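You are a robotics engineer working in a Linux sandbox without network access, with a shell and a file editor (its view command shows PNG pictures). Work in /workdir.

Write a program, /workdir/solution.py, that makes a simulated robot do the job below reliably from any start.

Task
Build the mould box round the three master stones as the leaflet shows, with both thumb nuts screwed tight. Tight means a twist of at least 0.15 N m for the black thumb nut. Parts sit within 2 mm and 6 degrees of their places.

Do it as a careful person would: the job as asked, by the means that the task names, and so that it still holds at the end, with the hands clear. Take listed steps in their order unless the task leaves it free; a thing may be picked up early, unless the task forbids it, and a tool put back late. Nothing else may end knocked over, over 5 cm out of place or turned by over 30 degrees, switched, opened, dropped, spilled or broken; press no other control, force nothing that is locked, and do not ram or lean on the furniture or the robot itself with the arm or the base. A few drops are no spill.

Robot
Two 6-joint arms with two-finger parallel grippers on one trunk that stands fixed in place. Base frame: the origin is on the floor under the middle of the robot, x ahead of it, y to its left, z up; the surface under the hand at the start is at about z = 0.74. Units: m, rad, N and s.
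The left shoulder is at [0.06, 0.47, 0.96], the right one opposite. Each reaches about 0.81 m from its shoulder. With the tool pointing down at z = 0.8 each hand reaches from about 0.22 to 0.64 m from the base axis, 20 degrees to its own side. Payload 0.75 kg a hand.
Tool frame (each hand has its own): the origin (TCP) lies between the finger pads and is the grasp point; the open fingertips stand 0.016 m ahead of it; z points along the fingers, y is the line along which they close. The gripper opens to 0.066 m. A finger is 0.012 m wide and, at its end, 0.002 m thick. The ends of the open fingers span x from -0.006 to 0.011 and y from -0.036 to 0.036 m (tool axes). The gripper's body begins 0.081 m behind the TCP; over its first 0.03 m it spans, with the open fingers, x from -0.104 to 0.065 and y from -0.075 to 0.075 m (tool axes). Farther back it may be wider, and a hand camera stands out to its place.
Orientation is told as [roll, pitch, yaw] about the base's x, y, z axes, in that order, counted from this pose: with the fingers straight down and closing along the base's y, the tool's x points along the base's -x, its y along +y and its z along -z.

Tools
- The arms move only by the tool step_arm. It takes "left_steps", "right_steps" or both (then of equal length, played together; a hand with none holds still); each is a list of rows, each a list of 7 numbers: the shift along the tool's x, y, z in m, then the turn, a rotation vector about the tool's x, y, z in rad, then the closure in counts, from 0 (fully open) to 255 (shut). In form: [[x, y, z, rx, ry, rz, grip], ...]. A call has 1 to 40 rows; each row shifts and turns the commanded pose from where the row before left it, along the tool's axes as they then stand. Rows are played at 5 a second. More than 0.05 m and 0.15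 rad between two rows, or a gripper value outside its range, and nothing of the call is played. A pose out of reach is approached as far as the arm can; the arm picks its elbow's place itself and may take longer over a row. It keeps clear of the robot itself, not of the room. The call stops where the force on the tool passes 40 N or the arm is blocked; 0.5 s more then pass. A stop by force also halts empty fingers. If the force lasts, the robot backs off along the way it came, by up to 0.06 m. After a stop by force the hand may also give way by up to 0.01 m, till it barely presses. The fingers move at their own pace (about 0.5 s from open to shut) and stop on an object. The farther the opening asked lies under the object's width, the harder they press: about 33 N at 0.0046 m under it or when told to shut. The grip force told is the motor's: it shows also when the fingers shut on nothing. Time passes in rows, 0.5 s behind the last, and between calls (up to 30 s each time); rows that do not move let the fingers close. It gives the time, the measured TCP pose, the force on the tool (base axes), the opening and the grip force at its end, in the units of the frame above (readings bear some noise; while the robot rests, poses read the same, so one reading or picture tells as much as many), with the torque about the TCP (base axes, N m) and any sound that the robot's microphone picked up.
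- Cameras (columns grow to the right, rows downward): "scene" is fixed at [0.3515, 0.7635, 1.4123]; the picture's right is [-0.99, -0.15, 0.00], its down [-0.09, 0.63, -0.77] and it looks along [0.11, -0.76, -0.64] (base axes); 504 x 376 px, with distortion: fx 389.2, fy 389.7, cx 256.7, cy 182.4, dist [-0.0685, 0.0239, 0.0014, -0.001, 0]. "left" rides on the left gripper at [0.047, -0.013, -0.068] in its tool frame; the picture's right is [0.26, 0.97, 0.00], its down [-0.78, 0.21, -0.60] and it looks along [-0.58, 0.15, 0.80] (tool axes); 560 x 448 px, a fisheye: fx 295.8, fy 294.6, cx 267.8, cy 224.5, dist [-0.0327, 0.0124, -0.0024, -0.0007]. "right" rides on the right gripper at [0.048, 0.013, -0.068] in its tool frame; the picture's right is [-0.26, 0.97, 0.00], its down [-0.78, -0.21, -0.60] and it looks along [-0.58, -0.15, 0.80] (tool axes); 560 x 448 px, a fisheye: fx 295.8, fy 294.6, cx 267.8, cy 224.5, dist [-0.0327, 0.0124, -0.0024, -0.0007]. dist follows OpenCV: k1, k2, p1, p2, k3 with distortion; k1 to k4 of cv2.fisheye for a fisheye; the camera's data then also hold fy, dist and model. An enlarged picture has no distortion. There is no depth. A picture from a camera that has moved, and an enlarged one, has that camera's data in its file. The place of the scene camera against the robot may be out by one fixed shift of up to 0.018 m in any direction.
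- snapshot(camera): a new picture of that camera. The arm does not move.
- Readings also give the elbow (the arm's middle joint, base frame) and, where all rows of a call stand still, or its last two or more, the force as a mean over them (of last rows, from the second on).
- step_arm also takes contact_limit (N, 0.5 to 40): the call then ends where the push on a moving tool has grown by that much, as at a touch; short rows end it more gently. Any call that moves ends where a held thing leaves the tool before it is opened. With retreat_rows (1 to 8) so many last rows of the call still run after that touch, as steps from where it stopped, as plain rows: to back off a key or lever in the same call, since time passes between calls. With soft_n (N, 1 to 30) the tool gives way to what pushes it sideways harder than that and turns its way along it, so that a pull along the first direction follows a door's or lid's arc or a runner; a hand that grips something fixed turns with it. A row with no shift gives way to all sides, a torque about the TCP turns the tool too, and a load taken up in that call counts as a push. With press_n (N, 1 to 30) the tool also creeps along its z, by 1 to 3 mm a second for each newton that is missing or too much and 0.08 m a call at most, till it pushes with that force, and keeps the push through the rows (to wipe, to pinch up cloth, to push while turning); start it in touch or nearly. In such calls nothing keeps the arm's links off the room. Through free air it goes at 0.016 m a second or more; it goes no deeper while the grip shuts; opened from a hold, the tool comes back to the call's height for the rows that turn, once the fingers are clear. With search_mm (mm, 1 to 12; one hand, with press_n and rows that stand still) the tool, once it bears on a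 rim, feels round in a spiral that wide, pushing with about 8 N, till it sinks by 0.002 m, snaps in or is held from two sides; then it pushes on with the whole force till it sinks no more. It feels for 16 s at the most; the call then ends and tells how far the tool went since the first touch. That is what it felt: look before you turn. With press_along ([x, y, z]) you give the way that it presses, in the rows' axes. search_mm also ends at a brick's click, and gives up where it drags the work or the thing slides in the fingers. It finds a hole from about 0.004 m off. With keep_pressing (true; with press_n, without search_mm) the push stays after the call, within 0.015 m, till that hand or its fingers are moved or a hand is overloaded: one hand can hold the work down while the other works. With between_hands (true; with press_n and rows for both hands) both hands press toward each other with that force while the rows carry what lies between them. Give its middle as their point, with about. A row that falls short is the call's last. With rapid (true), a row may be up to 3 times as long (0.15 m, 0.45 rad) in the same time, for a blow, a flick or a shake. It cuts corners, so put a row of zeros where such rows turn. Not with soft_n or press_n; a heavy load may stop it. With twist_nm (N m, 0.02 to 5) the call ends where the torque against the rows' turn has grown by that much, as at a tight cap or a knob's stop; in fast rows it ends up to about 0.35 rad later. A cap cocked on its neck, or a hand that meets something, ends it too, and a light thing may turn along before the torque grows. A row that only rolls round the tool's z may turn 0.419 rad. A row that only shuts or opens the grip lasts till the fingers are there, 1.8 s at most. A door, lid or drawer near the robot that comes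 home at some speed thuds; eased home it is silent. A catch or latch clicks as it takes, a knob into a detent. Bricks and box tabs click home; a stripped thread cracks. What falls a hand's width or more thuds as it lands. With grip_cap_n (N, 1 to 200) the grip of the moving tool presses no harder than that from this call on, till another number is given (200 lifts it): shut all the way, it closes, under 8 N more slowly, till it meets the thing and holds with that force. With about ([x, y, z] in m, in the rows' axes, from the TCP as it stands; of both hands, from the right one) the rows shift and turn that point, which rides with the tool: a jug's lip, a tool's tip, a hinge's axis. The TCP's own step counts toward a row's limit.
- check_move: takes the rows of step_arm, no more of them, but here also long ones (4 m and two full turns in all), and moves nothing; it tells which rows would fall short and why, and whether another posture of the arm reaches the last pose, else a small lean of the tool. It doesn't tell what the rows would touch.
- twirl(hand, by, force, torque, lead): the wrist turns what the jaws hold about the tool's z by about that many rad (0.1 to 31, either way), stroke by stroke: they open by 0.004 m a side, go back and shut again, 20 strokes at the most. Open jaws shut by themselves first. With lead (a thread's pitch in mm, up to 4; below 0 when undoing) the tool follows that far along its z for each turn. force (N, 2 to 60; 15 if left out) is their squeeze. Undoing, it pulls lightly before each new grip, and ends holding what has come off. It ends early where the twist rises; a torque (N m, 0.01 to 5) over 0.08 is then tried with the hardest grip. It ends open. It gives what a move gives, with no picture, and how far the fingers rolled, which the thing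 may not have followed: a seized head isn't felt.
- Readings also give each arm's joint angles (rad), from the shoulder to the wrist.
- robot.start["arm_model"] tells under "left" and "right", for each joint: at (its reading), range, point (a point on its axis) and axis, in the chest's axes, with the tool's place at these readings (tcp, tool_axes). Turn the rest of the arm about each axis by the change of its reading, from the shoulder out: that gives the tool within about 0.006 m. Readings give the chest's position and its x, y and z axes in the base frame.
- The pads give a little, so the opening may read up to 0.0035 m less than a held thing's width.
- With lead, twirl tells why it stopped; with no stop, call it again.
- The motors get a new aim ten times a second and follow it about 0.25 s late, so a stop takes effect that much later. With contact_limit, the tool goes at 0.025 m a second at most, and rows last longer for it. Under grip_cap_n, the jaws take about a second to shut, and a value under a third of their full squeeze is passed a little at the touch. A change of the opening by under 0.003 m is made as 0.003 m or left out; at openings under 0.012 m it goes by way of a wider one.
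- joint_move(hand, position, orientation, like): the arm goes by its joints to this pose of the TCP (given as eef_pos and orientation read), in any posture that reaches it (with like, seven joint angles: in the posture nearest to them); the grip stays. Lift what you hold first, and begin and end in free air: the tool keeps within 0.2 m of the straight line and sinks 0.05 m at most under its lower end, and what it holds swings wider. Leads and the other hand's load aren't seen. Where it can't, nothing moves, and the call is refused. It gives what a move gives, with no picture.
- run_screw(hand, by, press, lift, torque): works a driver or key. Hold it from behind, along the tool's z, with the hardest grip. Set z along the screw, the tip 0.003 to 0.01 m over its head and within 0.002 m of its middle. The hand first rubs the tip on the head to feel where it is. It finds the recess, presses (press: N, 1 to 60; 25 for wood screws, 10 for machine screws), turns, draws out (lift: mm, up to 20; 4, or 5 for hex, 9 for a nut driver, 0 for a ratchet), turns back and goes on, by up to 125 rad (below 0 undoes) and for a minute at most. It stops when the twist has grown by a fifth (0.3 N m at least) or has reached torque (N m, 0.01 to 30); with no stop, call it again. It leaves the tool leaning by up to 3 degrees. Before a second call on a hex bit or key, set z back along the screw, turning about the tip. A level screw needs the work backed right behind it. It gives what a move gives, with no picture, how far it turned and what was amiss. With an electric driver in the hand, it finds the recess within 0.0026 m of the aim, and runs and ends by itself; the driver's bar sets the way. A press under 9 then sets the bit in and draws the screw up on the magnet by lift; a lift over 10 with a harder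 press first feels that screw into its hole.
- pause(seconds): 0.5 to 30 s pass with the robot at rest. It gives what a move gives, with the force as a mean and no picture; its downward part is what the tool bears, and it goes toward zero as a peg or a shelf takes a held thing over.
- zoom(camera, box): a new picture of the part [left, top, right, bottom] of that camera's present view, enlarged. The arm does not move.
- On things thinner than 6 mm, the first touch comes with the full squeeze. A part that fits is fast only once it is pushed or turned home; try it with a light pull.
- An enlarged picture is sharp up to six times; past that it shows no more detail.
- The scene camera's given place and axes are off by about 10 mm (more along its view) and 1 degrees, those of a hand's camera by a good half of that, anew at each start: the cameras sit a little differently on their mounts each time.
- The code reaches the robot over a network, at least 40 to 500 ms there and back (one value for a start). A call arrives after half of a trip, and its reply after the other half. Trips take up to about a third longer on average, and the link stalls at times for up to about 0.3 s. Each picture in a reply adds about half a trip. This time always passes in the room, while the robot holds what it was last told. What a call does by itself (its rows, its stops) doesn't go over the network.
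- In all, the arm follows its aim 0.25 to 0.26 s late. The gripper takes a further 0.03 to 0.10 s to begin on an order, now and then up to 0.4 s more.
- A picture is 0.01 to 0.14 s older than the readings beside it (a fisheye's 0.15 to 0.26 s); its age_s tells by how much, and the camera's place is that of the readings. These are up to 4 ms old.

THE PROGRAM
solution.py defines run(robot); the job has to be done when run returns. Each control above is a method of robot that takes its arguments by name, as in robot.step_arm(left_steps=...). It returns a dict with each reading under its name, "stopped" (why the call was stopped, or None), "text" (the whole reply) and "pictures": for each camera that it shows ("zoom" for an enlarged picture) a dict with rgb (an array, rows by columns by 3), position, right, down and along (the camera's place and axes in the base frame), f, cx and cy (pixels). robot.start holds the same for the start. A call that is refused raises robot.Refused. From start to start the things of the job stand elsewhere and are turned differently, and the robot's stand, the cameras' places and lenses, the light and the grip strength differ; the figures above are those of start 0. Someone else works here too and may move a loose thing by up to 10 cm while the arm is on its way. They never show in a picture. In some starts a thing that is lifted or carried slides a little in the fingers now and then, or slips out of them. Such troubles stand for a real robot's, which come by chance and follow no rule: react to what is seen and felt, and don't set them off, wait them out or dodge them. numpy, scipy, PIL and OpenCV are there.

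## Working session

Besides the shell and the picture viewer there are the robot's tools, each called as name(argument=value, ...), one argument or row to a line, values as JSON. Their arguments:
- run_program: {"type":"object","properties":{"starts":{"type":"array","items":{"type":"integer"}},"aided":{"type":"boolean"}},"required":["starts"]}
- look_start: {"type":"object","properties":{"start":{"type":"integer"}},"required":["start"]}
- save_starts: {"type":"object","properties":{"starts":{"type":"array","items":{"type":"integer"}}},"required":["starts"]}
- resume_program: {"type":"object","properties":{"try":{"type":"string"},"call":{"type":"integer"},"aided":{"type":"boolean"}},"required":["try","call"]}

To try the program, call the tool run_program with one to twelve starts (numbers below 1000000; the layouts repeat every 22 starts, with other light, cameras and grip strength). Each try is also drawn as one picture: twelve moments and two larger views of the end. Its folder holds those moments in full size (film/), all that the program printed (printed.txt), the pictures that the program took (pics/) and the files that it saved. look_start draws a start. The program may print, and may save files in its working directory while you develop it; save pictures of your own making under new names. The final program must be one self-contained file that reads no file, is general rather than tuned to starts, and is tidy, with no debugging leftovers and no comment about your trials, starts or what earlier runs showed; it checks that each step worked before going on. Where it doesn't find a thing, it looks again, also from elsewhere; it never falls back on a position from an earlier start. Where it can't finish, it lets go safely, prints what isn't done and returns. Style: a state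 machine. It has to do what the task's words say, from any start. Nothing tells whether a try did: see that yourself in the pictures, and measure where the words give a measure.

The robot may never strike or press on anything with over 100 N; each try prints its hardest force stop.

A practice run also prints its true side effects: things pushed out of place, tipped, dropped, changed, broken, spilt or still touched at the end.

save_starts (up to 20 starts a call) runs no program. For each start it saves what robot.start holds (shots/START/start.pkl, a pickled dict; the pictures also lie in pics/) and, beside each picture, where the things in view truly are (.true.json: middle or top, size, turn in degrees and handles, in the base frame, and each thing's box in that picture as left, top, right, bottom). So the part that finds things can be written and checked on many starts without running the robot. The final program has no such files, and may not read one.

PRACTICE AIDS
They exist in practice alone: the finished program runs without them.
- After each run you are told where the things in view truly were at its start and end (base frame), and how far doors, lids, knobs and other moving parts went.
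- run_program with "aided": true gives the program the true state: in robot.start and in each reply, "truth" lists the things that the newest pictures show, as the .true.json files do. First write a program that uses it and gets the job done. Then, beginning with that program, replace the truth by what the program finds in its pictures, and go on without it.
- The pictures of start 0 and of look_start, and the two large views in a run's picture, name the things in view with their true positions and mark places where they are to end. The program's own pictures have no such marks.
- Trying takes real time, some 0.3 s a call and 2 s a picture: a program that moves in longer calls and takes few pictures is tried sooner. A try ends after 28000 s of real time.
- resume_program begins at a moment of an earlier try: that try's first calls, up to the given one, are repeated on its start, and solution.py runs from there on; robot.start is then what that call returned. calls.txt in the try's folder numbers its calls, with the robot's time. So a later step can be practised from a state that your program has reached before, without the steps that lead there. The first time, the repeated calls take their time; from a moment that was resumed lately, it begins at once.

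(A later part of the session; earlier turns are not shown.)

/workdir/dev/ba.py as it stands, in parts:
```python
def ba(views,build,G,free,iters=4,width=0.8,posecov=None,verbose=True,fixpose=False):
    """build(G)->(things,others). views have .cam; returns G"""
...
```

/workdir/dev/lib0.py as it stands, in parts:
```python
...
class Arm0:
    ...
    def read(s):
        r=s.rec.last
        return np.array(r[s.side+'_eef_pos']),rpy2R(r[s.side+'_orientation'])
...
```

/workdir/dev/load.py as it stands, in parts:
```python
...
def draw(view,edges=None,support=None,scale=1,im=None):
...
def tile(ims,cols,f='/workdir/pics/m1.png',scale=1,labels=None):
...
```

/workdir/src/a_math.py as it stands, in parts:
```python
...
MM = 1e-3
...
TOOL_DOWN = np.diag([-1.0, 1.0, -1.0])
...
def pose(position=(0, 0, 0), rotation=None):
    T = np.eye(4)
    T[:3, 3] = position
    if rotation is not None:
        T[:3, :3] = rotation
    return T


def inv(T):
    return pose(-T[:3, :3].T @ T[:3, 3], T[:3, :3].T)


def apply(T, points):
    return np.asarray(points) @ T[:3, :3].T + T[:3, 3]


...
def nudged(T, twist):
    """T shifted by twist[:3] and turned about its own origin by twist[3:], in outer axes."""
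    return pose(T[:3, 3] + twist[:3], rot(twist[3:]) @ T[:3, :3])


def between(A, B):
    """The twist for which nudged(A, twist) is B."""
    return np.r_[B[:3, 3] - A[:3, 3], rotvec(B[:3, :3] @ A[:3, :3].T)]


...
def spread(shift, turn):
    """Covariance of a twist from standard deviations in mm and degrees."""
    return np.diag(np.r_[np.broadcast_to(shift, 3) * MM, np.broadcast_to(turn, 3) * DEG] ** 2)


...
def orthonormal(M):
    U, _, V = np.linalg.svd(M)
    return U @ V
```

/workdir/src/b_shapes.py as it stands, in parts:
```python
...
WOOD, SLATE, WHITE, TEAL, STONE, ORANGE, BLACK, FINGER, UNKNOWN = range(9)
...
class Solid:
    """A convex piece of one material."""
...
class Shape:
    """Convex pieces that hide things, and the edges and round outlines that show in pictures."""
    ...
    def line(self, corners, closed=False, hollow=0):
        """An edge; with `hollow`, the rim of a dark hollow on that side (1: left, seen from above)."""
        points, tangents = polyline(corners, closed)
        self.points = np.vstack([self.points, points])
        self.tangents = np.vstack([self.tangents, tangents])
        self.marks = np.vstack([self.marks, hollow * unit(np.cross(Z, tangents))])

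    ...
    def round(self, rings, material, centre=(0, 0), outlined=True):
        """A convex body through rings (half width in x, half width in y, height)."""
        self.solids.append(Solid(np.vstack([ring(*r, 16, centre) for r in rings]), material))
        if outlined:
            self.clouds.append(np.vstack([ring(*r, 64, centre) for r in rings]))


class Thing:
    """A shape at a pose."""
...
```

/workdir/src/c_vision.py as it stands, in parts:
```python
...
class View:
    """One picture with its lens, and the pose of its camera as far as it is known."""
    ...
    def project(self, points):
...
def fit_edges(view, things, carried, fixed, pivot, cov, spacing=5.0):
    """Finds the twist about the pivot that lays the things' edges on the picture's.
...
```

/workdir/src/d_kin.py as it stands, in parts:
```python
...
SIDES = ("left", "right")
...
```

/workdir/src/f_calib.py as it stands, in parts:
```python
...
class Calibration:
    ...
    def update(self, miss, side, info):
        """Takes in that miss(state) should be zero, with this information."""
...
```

View /workdir/pics/m1.png

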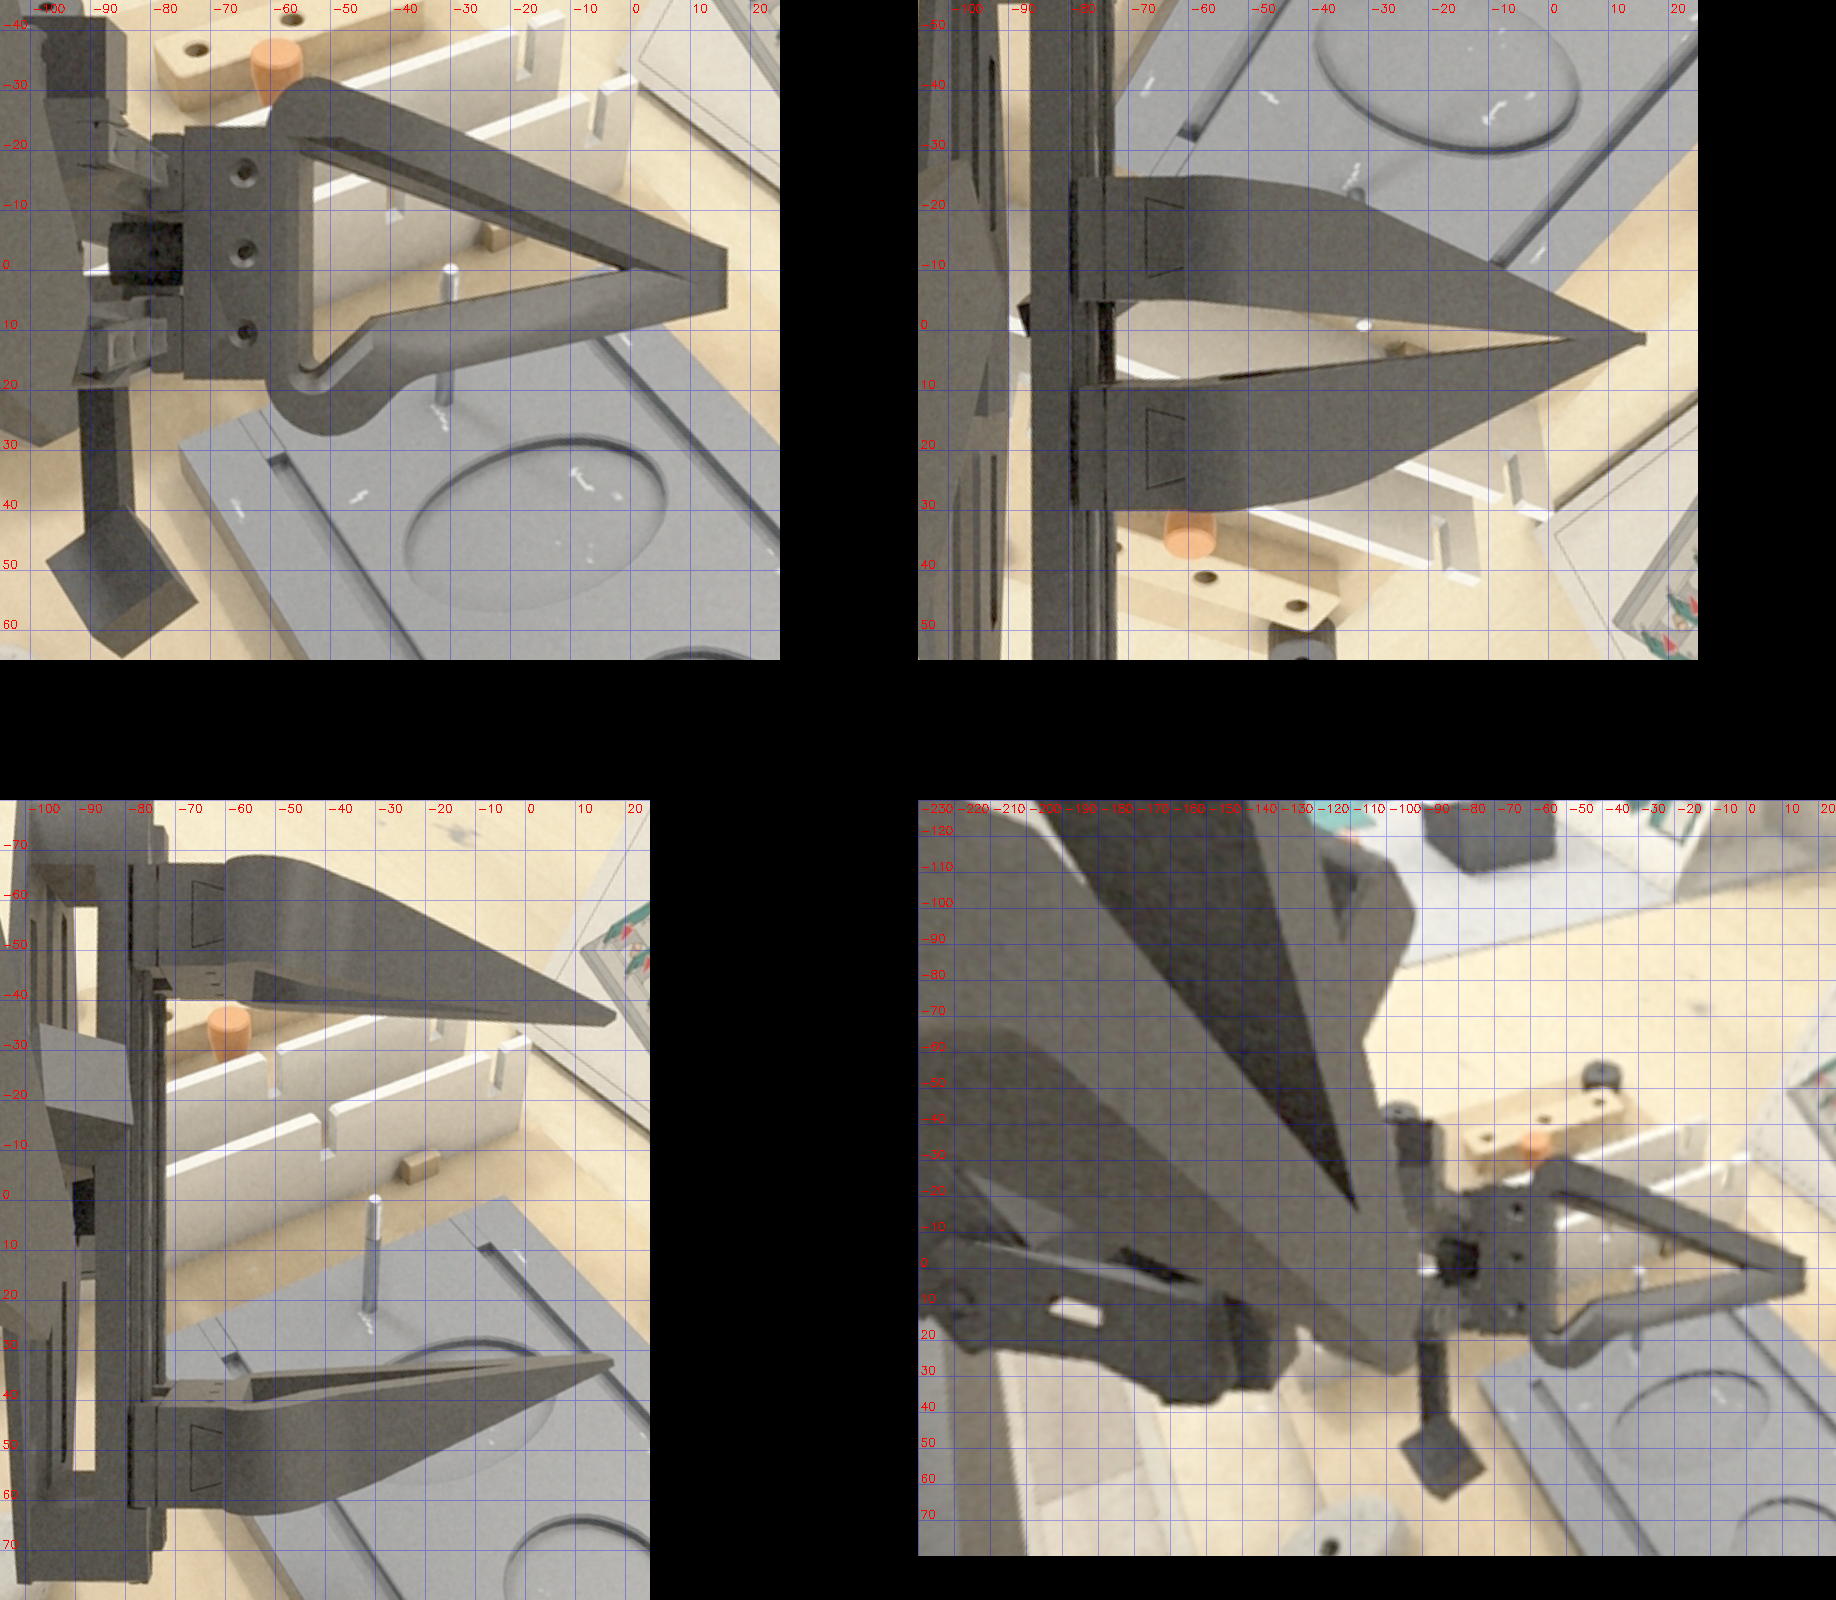

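```bash
cd /workdir; cat dev/ba.py; cat > dev/h1.py <<'E'
exec(open('/workdir/dev/load.py').read())
exec(open('/workdir/dev/ba.py').read())
G=dict(zt=16,xa=-3.2,xb=5.5,yi=0,yo=2.3,xa2=-19,xb2=13.5,yi2=4,yo2=19,yi3=4,xb3=13.5)
def finger(G,sg):
    g=G; s=Shape(); z2=-25
    tip=[[g['xa'],g['yi'],g['zt']],[g['xb'],g['yi'],g['zt']],[g['xb'],g['yo'],g['zt']],[g['xa'],g['yo'],g['zt']]]
    mid=[[g['xa2'],g['yi2'],z2],[g['xb2'],g['yi3'],z2],[g['xb3'],g['yo2'],z2],[g['xa2'],g['yo2'],z2]]
    f=np.array([1,sg,1])*MM
    s.solids.append(Solid(np.array(tip+mid)*f,FINGER))
    s.solids.append(Solid(np.array(mid+[[x,y,-42] for x in(-26,17) for y in(5.7,24.5)])*f,UNKNOWN))
    s.solids.append(Solid(np.array([[x,y,z] for z,xs in((-38,(-25,16)),(-46,(-28,24.5)),(-52,(-29,26.5)),(-60,(-24,22)),(-75,(-22,17))) for x in xs for y in(6,26.5)])*f,UNKNOWN))
    s.line(np.array(tip)*f,True)
    for a,b in zip(tip,mid): s.line(np.array([a,b])*f)
    return s
def hand(G,w,T=pose([0,0,1.2],TOOL_DOWN)): return [Thing(finger(G,sg),T@pose([0,sg*w/2,0])) for sg in(1,-1)]
T0=pose([0,0,1.2],TOOL_DOWN)
def nominal(side):
    s=1 if side=='left' else -1
    return pose([.0475,-.0125*s,-.0685],orthonormal(np.array([[.256*s,-.7756,-.577],[.9666,.2057*s,.1528*s],[.0,-.5965,.8025]])))
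if __name__=='__main__':
    V=[]
    for s in list(range(20))+list(range(22,42)):
        st=pickle.load(open(f'/workdir/shots/{s}/start.pkl','rb'))
        for side in SIDES:
            v=View(st['pictures'][side],T0@nominal(side)); eye=v.cam[:3,3].copy()
            f=fit_edges(v,hand(G,.066),[],[],eye,spread(4,.6),3)
            v.cam=inv(nudged(pose(eye),f.twist)@pose(-eye))@v.cam; v.side=side; v.f=f; V.append(v)
    print(np.array([v.f.score for v in V]).round(2))
    tile([draw(v,v.f.edges,v.f.support) for v in V[::9]],3)
    pickle.dump([(v.cam) for v in V],open('/workdir/dev/h1.pkl','wb'))
E
python3 dev/h1.py
```

```text
def ba(views,build,G,free,iters=4,width=0.8,posecov=None,verbose=True,fixpose=False):
    """build(G)->(things,others). views have .cam; returns G"""
    G=dict(G)
    for it in range(iters):
        things,others=build(G); pert=[]
        for k in free:
            g=dict(G); g[k]+=1e-3; pert.append(build(g)[0])
        H=np.eye(len(free))/3**2; b=np.zeros(len(free)); back=[]; sc=[]
        for v in views:
            e=Edges(v,things,things+others,4.0)
            if e.count<20: back.append(None); continue
            eye=v.cam[:3,3]
            def allpts(ths):
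                out=[]
                for t in ths:
                    out.append(apply(t.T,t.shape.points))
                    for c in t.shape.clouds: out.append(apply(t.T,outline(c,apply(inv(t.T),eye))[0]))
                return np.concatenate(out)
            A=allpts(things)
            from scipy.spatial import cKDTree
            idx=cKDTree(A).query(e.points)[1]
            Jg=np.zeros((e.count,len(free)))
            for j,p in enumerate(pert):
                B=allpts(p)
                if len(B)==len(A):
                    d=(B[idx]-A[idx])/1e-3; d[np.linalg.norm(d,axis=1)>0.02]=0
                    Jg[:,j]=(d*e.gradient).sum(1)
            Jp=e.jacobian(eye)
            w0=width*(3 if it<iters-3 else 1.5 if it<iters-2 else 1)
            place,weight=peaks(*e.profile(v,max(6,4*w0),0.5))
            pull=weight*np.exp(-.5*(place/w0)**2); share=pull/(pull.sum(1,keepdims=True)+0.15)
            w=share.sum(1)*pull.max(1); aim=(share*place).sum(1)/(share.sum(1)+1e-9)
            Hp=Jp.T@(Jp*w[:,None])+np.linalg.inv(spread(2,.5))*(1e8 if fixpose else 1); Hpg=Jp.T@(Jg*w[:,None]); bp=Jp.T@(w*aim)
            Hi=np.linalg.inv(Hp)
            H+=Jg.T@(Jg*w[:,None])-Hpg.T@Hi@Hpg; b+=Jg.T@(w*aim)-Hpg.T@Hi@bp
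            back.append((Hi,Hpg,bp)); v.edges=e; v.support=pull.max(1); v.info=Hp; sc.append((pull.max(1).mean(),np.sqrt((w*aim**2).sum()/w.sum())))
        dg=np.linalg.solve(H,b) if free else np.zeros(0)
        for k,d in zip(free,dg): G[k]+=d
        for v,x in zip(views,back):
            if x is None: continue
            tw=x[0]@(x[2]-x[1]@dg); eye=v.cam[:3,3].copy()
            v.cam=inv(nudged(pose(eye),tw)@pose(-eye))@v.cam
        if verbose: print(it,np.mean(sc,0),np.abs(dg).max() if free else 0)
    if free: print({k:round(float(G[k]),2) for k in free}); print('sd',np.sqrt(np.diag(np.linalg.inv(H))))
    return G
[0.74 0.7  0.75 0.64 0.72 0.7  0.74 0.62 0.75 0.68 0.74 0.72 0.78 0.64 0.76 0.69 0.79 0.72 0.74 0.66 0.75 0.62 0.77 0.69 0.75 0.68 0.75 0.56 0.76 0.74 0.77 0.74 0.76 0.71 0.77 0.75 0.65 0.71 0.75
 0.64 0.79 0.67 0.76 0.73 0.77 0.64 0.73 0.59 0.75 0.69 0.76 0.68 0.78 0.74 0.76 0.64 0.77 0.66 0.81 0.77 0.79 0.67 0.76 0.64 0.75 0.7  0.69 0.68 0.77 0.79 0.67 0.73 0.78 0.68 0.72 0.76 0.72 0.71
 0.81 0.72]
```

View /workdir/pics/m1.png

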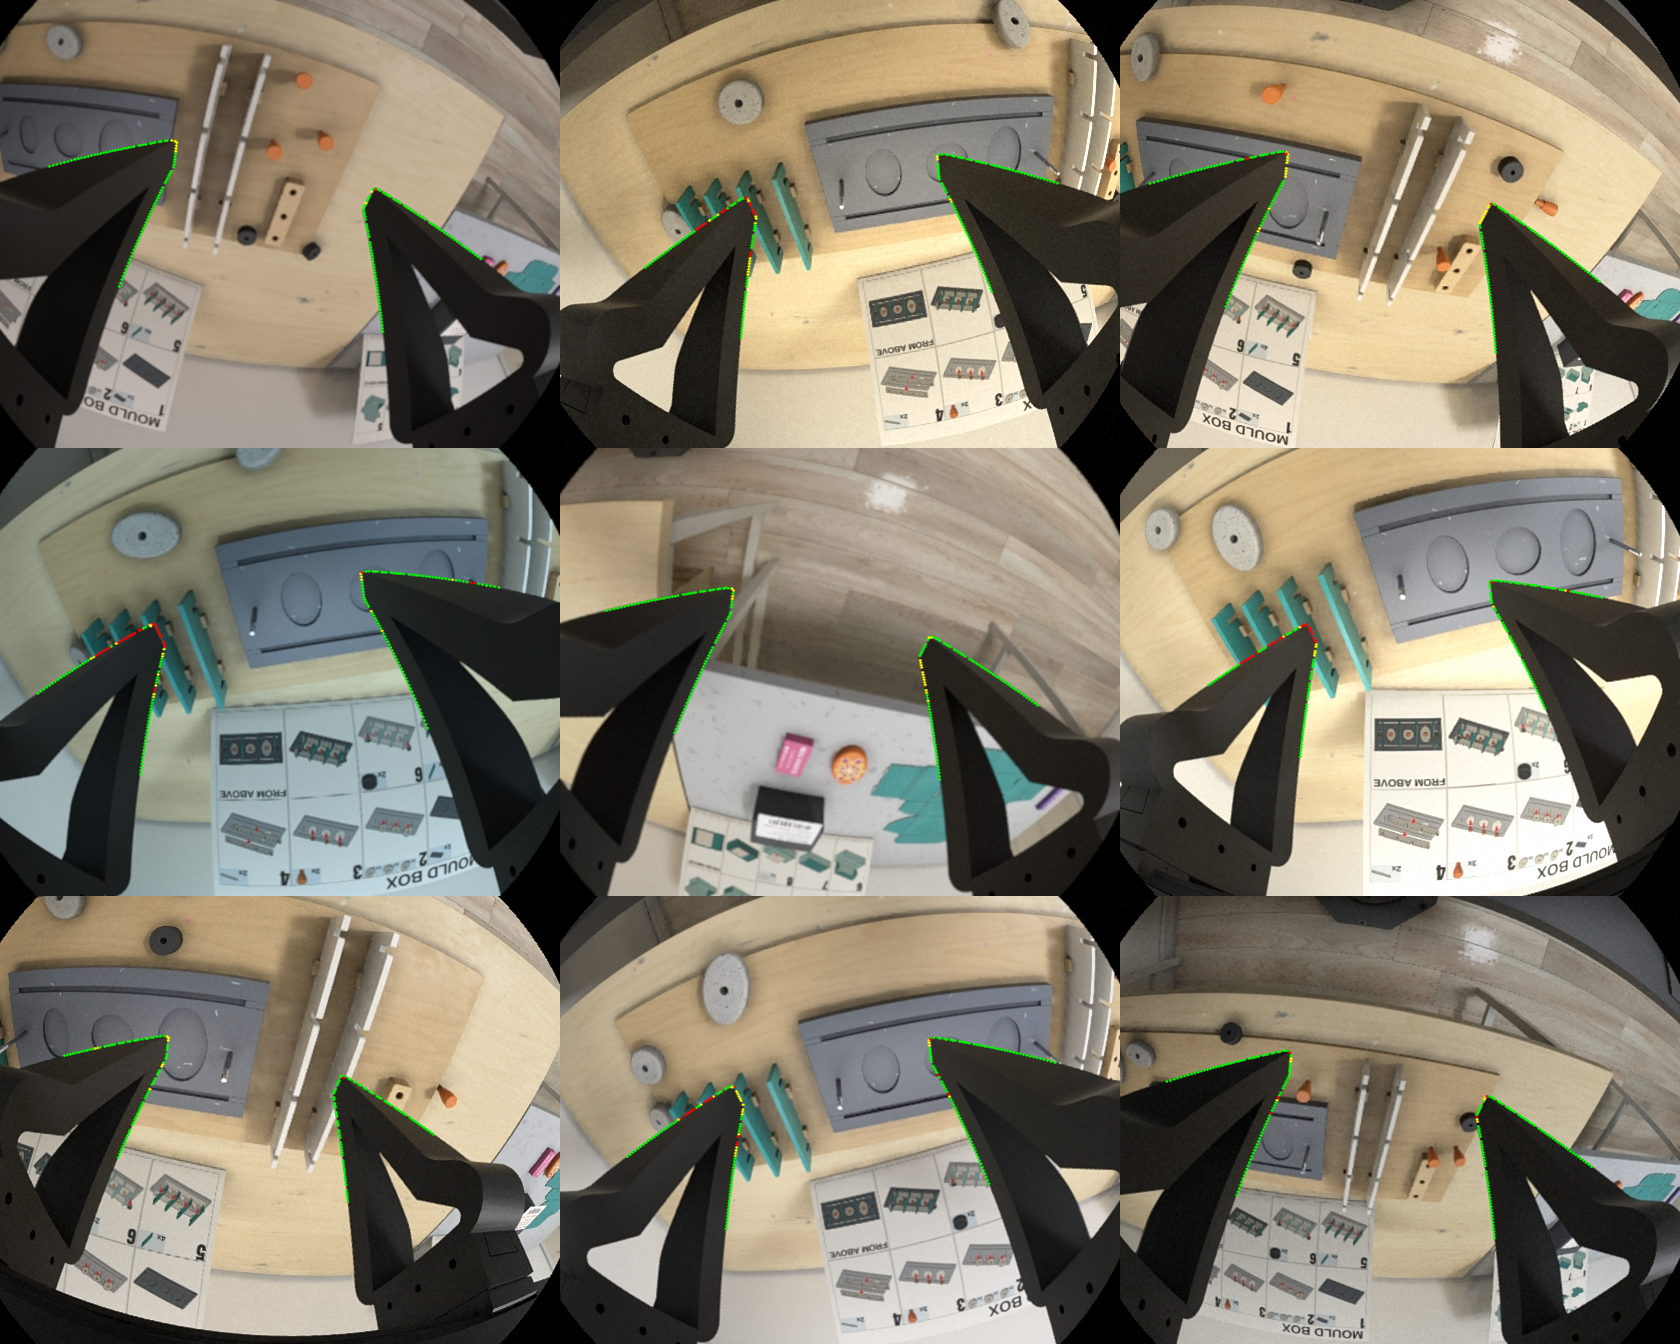

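```bash
cd /workdir; cat > dev/h2.py <<'E'
from h1 import *
V=[]; cams=pickle.load(open('/workdir/dev/h1.pkl','rb'))
for s in list(range(20))+list(range(22,42)):
    st=pickle.load(open(f'/workdir/shots/{s}/start.pkl','rb'))
    for side in SIDES:
        v=View(st['pictures'][side],cams[len(V)]); v.side=side; V.append(v)
log,(views,x)=pickle.load(open('/workdir/runs/013_start4/log.pkl','rb'))
def pic(i): return list(log[i][2]['pictures'].values())[0]
E=[]
for w in views:
    if w[0]=='gripz' and w[5]>.06:
        v=View(pic(w[2]),T0@inv(w[4])@w[3]); eye=v.cam[:3,3].copy()
        f=fit_edges(v,hand(G,.066),[],[],T0[:3,3],spread(2,.5),3); v.cam=inv(nudged(pose(T0[:3,3]),f.twist)@pose(-T0[:3,3]))@v.cam; E.append(v)
free=['xa','xb','yo','xa2','xb2','yi2','yo2','yi3','xb3']
G2=ba(V[::2][:20]+V[1::2][20:]+E*3,lambda g:(hand(g,.066),[]),G,free,6)
U=np.array([1e3]*3+[57.3]*3); D={s:[] for s in SIDES}
for v in V:
    v.cam=T0@nominal(v.side); eye=v.cam[:3,3].copy()
    f=fit_edges(v,hand(G2,.066),[],[],eye,spread(4,.8),3); v.cam=inv(nudged(pose(eye),f.twist)@pose(-eye))@v.cam
    D[v.side].append(between(nominal(v.side),inv(T0)@v.cam)*U); sd=np.sqrt(np.diag(np.linalg.inv(f.info+np.linalg.inv(spread(4,.8)))))*U
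for s in SIDES: print(s,np.mean(D[s],0),np.std(D[s],0),D[s][4])
print(sd)
for w in views:
    if w[0]=='grip' and w[1]=='left':
        v=View(pic(w[2]),T0@nominal('left')); eye=v.cam[:3,3].copy()
        f=fit_edges(v,hand(G2,w[5]),[],[],eye,spread(4,.3),3); v.cam=inv(nudged(pose(eye),f.twist)@pose(-eye))@v.cam
        print(w[5],'%.2f'%f.score,between(nominal('left'),inv(T0)@v.cam)*U)
tile([draw(v,v.edges,v.support) for v in E[:6]],3)
E
cd dev; python3 h2.py
```

```text
0 [0.774 0.54 ] 1.1099903096566337
1 [0.748 0.648] 0.292672020221049
2 [0.7  0.89] 0.2514893208266557
3 [0.593 0.515] 1.170280608170018
4 [0.554 0.363] 0.36557747185012707
5 [0.575 0.39 ] 0.3614420992349129
{'xa': -4.06, 'xb': 6.35, 'yo': 0.02, 'xa2': -19.13, 'xb2': 15.55, 'yi2': 4.0, 'yo2': 19.31, 'yi3': 5.13, 'xb3': 13.56}
sd [0.284 0.283 0.027 0.29  0.31  0.063 0.1   0.104 0.272]
left [-3.196 -0.732  0.702 -0.199  0.533 -0.248] [3.704 2.449 6.265 0.288 0.36  0.336] [-4.865 -1.87   1.252  0.208  0.66  -0.466]
right [-3.849  0.762 -0.933  0.058  0.525  0.127] [5.018 3.096 5.056 0.295 0.359 0.343] [-0.141 -4.298 -0.831  0.347  0.575 -0.024]
[0.327 0.698 0.401 0.346 0.29  0.227]
0.0659 0.63 [-6.561  2.025  8.469 -0.117  0.4    0.598]
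0.0659 0.57 [-6.587  1.981  8.388 -0.131  0.461  0.586]
0.0659 0.59 [-4.563 -1.724  1.527  0.219  0.315 -0.368]
0.0659 0.71 [-4.627 -1.789  1.574  0.179  0.354 -0.386]
0.0659 0.57 [-6.594  1.968  8.392 -0.132  0.467  0.58 ]
0.03 0.58 [-6.208  0.064  6.501 -0.028  0.295  0.259]
0.0 0.56 [-2.681 -2.039 -0.862 -0.01   0.122  0.041]
0.0 0.65 [-2.693 -2.004 -0.873  0.002  0.143  0.039]
0.0 0.76 [-2.672 -1.996 -0.866  0.006  0.151  0.039]
0.0657 0.66 [-4.541 -1.8    1.251  0.208  0.395 -0.404]
0.0657 0.63 [-4.445 -1.751  1.35   0.19   0.319 -0.366]
0.0657 0.70 [-4.601 -1.784  1.355  0.199  0.419 -0.388]
0.0 0.70 [-2.633 -2.02  -0.845  0.034  0.09   0.02 ]
0.03 0.71 [-4.57  -1.643  1.157  0.277  0.39  -0.355]
```

```bash
cd /workdir; python3 - <<'E'
s=open('dev/ba.py').read()
s=s.replace("            Hi=np.linalg.inv(Hp)\n","""            if hasattr(v,'prior'):
                Pi=np.linalg.inv(v.prior[1]); Hp=Hp+Pi; bp=bp-Pi@between(v.cam,v.prior[0])
            Hi=np.linalg.inv(Hp)
""")
open('dev/ba.py','w').write(s)
E
cat > dev/h2.py <<'E'
from h1 import *
G.update(xa=-1.9,xb=6.8,xa2=-17,xb2=15.5,xb3=15.5,yo=2)
V=[]; U=np.array([1e3]*3+[57.3]*3)
def fit(v,G,w,cov):
    eye=v.cam[:3,3].copy(); f=fit_edges(v,hand(G,w),[],[],eye,cov,3); v.cam=inv(nudged(pose(eye),f.twist)@pose(-eye))@v.cam; return f
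for s in list(range(20))+list(range(22,42)):
    st=pickle.load(open(f'/workdir/shots/{s}/start.pkl','rb'))
    for side in SIDES:
        v=View(st['pictures'][side],T0@nominal(side)); v.side=side; v.prior=(v.cam,spread(3,.4)); fit(v,G,.066,spread(3,.3)); V.append(v)
log,(views,x)=pickle.load(open('/workdir/runs/013_start4/log.pkl','rb'))
def pic(i): return list(log[i][2]['pictures'].values())[0]
E=[]
for w in views:
    if w[0]=='gripz' and w[5]>.06:
        v=View(pic(w[2]),T0@inv(w[4])@w[3]); eye=v.cam[:3,3].copy()
        f=fit_edges(v,hand(G,.066),[],[],T0[:3,3],spread(2,.5),3); v.cam=inv(nudged(pose(T0[:3,3]),f.twist)@pose(-T0[:3,3]))@v.cam; E.append(v)
free=['xa','xb','xa2','xb2','yi2','yo2','yi3','xb3']
G2=ba(V+E*3,lambda g:(hand(g,.066),[]),G,free,7)
D={s:[] for s in SIDES}
for v in V:
    v.cam=T0@nominal(v.side); f=fit(v,G2,.066,spread(3.5,.4))
    D[v.side].append(between(nominal(v.side),inv(T0)@v.cam)*U)
for s in SIDES: print(s,np.mean(D[s],0),np.std(D[s],0),np.abs(D[s]).max(0),D[s][4])
ims=[]
for w in views:
    if w[0]=='grip' and w[1]=='left':
        v=View(pic(w[2]),T0@nominal('left')); f=fit(v,G2,w[5],spread(3.5,.3))
        print(w[5],'%.2f'%f.score,between(nominal('left'),inv(T0)@v.cam)*U)
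def crop(v,p,r=40,s=6):
    c=v.project(apply(T0,[p]))[0].astype(int); im=draw(v,scale=s); im=np.clip((im/255.)**.6*255,0,255).astype(np.uint8)
    return draw(v,v.edges,v.support,s,im)[(c[1]-r)*s:(c[1]+r)*s,(c[0]-r)*s:(c[0]+r)*s]
tile([crop(v,[0,sg*.033,.012]) for v in (V[0],V[3],E[0],E[1],E[2],E[3]) for sg in(1,-1)],4)
E
cd dev; python3 h2.py
```

```text
0 [0.778 0.533] 1.0221217344981237
1 [0.742 0.598] 0.6162943833657469
2 [0.718 0.681] 0.59396058715394
3 [0.705 0.687] 1.888733905224284
4 [0.616 0.519] 0.3806138217624477
5 [0.61  0.374] 0.6574941547015501
6 [0.645 0.331] 0.2690174338903884
{'xa': -1.28, 'xb': 8.56, 'xa2': -15.68, 'xb2': 20.0, 'yi2': 3.87, 'yo2': 20.67, 'yi3': 6.17, 'xb3': 16.27}
sd [0.185 0.184 0.204 0.179 0.056 0.087 0.101 0.182]
left [ 0.405 -0.236  0.908 -0.027  0.051 -0.008] [3.642 2.246 6.649 0.209 0.282 0.27 ] [ 8.941  4.988 12.958  0.453  0.662  0.557] [-1.272 -1.544  1.465  0.282  0.144 -0.259]
right [-0.281  0.387 -0.453 -0.023 -0.017 -0.036] [4.784 2.959 5.177 0.22  0.243 0.336] [10.202  9.061 10.881  0.54   0.553  0.862] [ 3.388 -4.624 -0.412  0.223  0.129 -0.16 ]
0.0659 0.64 [-3.401  2.254  8.504 -0.099  0.197  0.797]
0.0659 0.61 [-1.324 -1.577  1.489  0.223  0.166 -0.238]
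0.0659 0.57 [-1.313 -1.58   1.625  0.24   0.121 -0.27 ]
0.0659 0.69 [-1.364 -1.631  1.635  0.188  0.15  -0.257]
0.0659 0.61 [-1.334 -1.587  1.504  0.219  0.171 -0.242]
0.03 0.58 [-2.973  0.339  7.159 -0.033  0.097  0.514]
0.0 0.58 [ 0.191 -2.38   0.455  0.016  0.091  0.029]
0.0 0.68 [ 0.195 -2.339  0.417  0.029  0.104  0.025]
0.0 0.79 [ 0.222 -2.34   0.412  0.023  0.111  0.028]
0.0657 0.71 [-1.228 -1.622  1.316  0.216  0.136 -0.253]
0.0657 0.69 [-1.164 -1.592  1.305  0.181  0.103 -0.227]
0.0657 0.71 [-1.292 -1.594  1.404  0.212  0.164 -0.238]
0.0 0.71 [ 0.317 -2.383  0.37   0.063  0.021  0.   ]
0.03 0.76 [-1.225 -1.436  1.651  0.236  0.165 -0.112]
```

View /workdir/pics/m1.png

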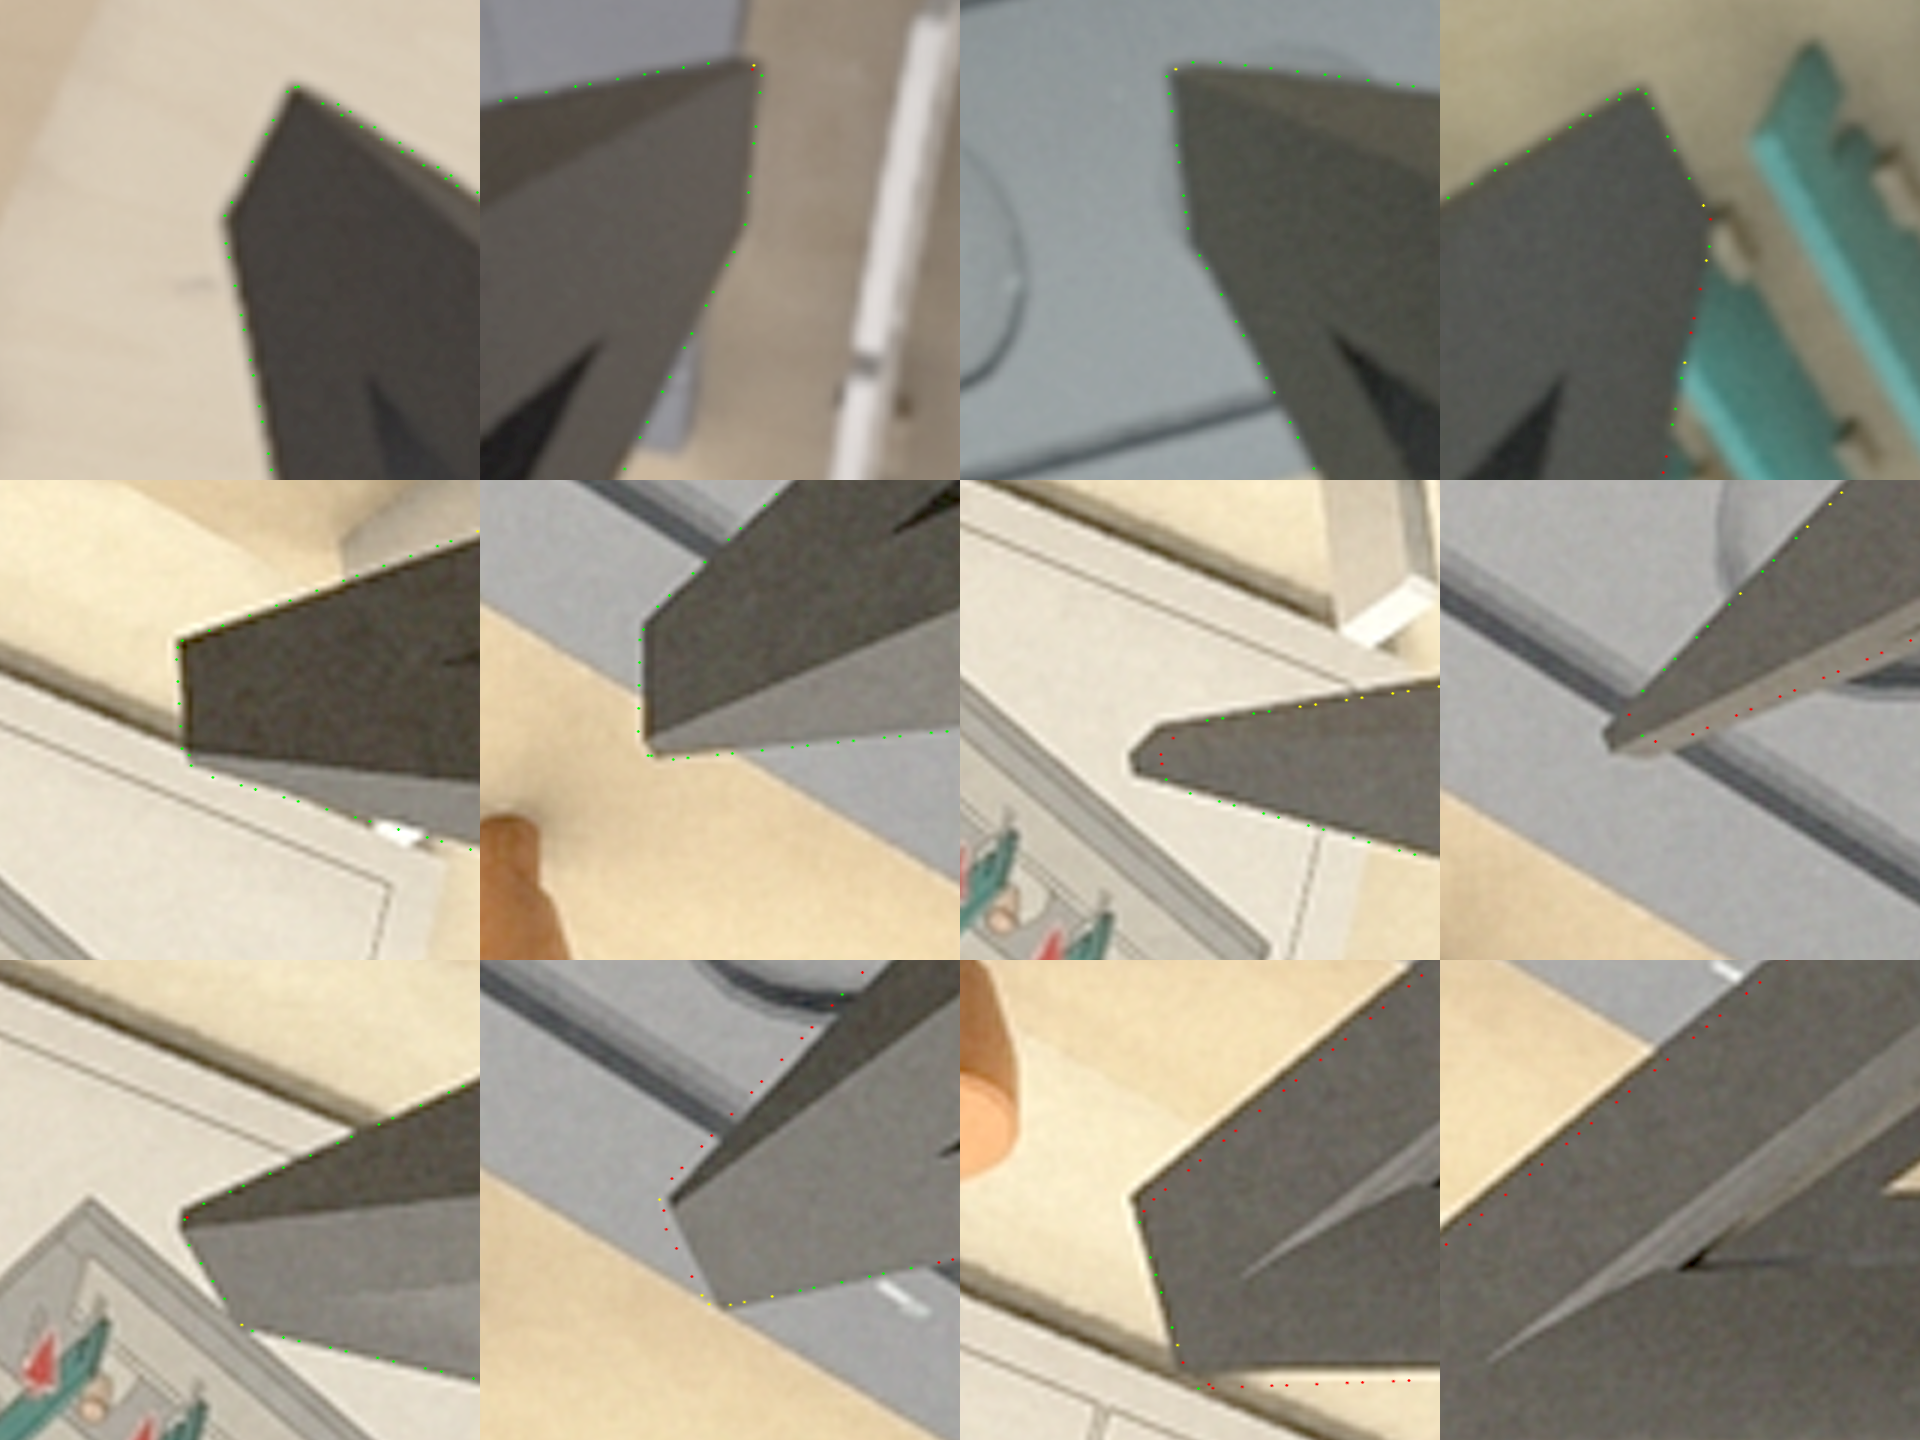

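```bash
cd /workdir; cat > dev/h3.py <<'E'
from h1 import *
G.update({'xa': -1.28, 'xb': 8.56, 'xa2': -15.68, 'xb2': 20.0, 'yi2': 3.87, 'yo2': 20.67, 'yi3': 6.17, 'xb3': 16.27,'yo':2})
U=np.array([1e3]*3+[57.3]*3)
def fit(v,G,w,cov):
    eye=v.cam[:3,3].copy(); f=fit_edges(v,hand(G,w),[],[],eye,cov,3); v.cam=inv(nudged(pose(eye),f.twist)@pose(-eye))@v.cam; return f
log,(views,x)=pickle.load(open('/workdir/runs/013_start4/log.pkl','rb'))
def pic(i): return list(log[i][2]['pictures'].values())[0]
ims=[]
W=[w for w in views if w[0]=='grip' and w[1]=='left']
for w in (W[0],W[5],W[8],W[13]):
        v=View(pic(w[2]),T0@nominal('left')); f=fit(v,G,w[5],spread(3.5,.3))
        print(w[5],'%.2f'%f.score,between(nominal('left'),inv(T0)@v.cam)*U); ims.append(draw(v,f.edges,f.support,1.5))
tile(ims,2)
E
cd dev; python3 h3.py
```

```text
0.0659 0.64 [-3.405  2.254  8.518 -0.102  0.201  0.799]
0.03 0.58 [-2.978  0.342  7.18  -0.033  0.098  0.515]
0.0 0.79 [ 0.233 -2.341  0.417  0.017  0.105  0.03 ]
0.03 0.76 [-1.227 -1.434  1.67   0.236  0.166 -0.111]
```

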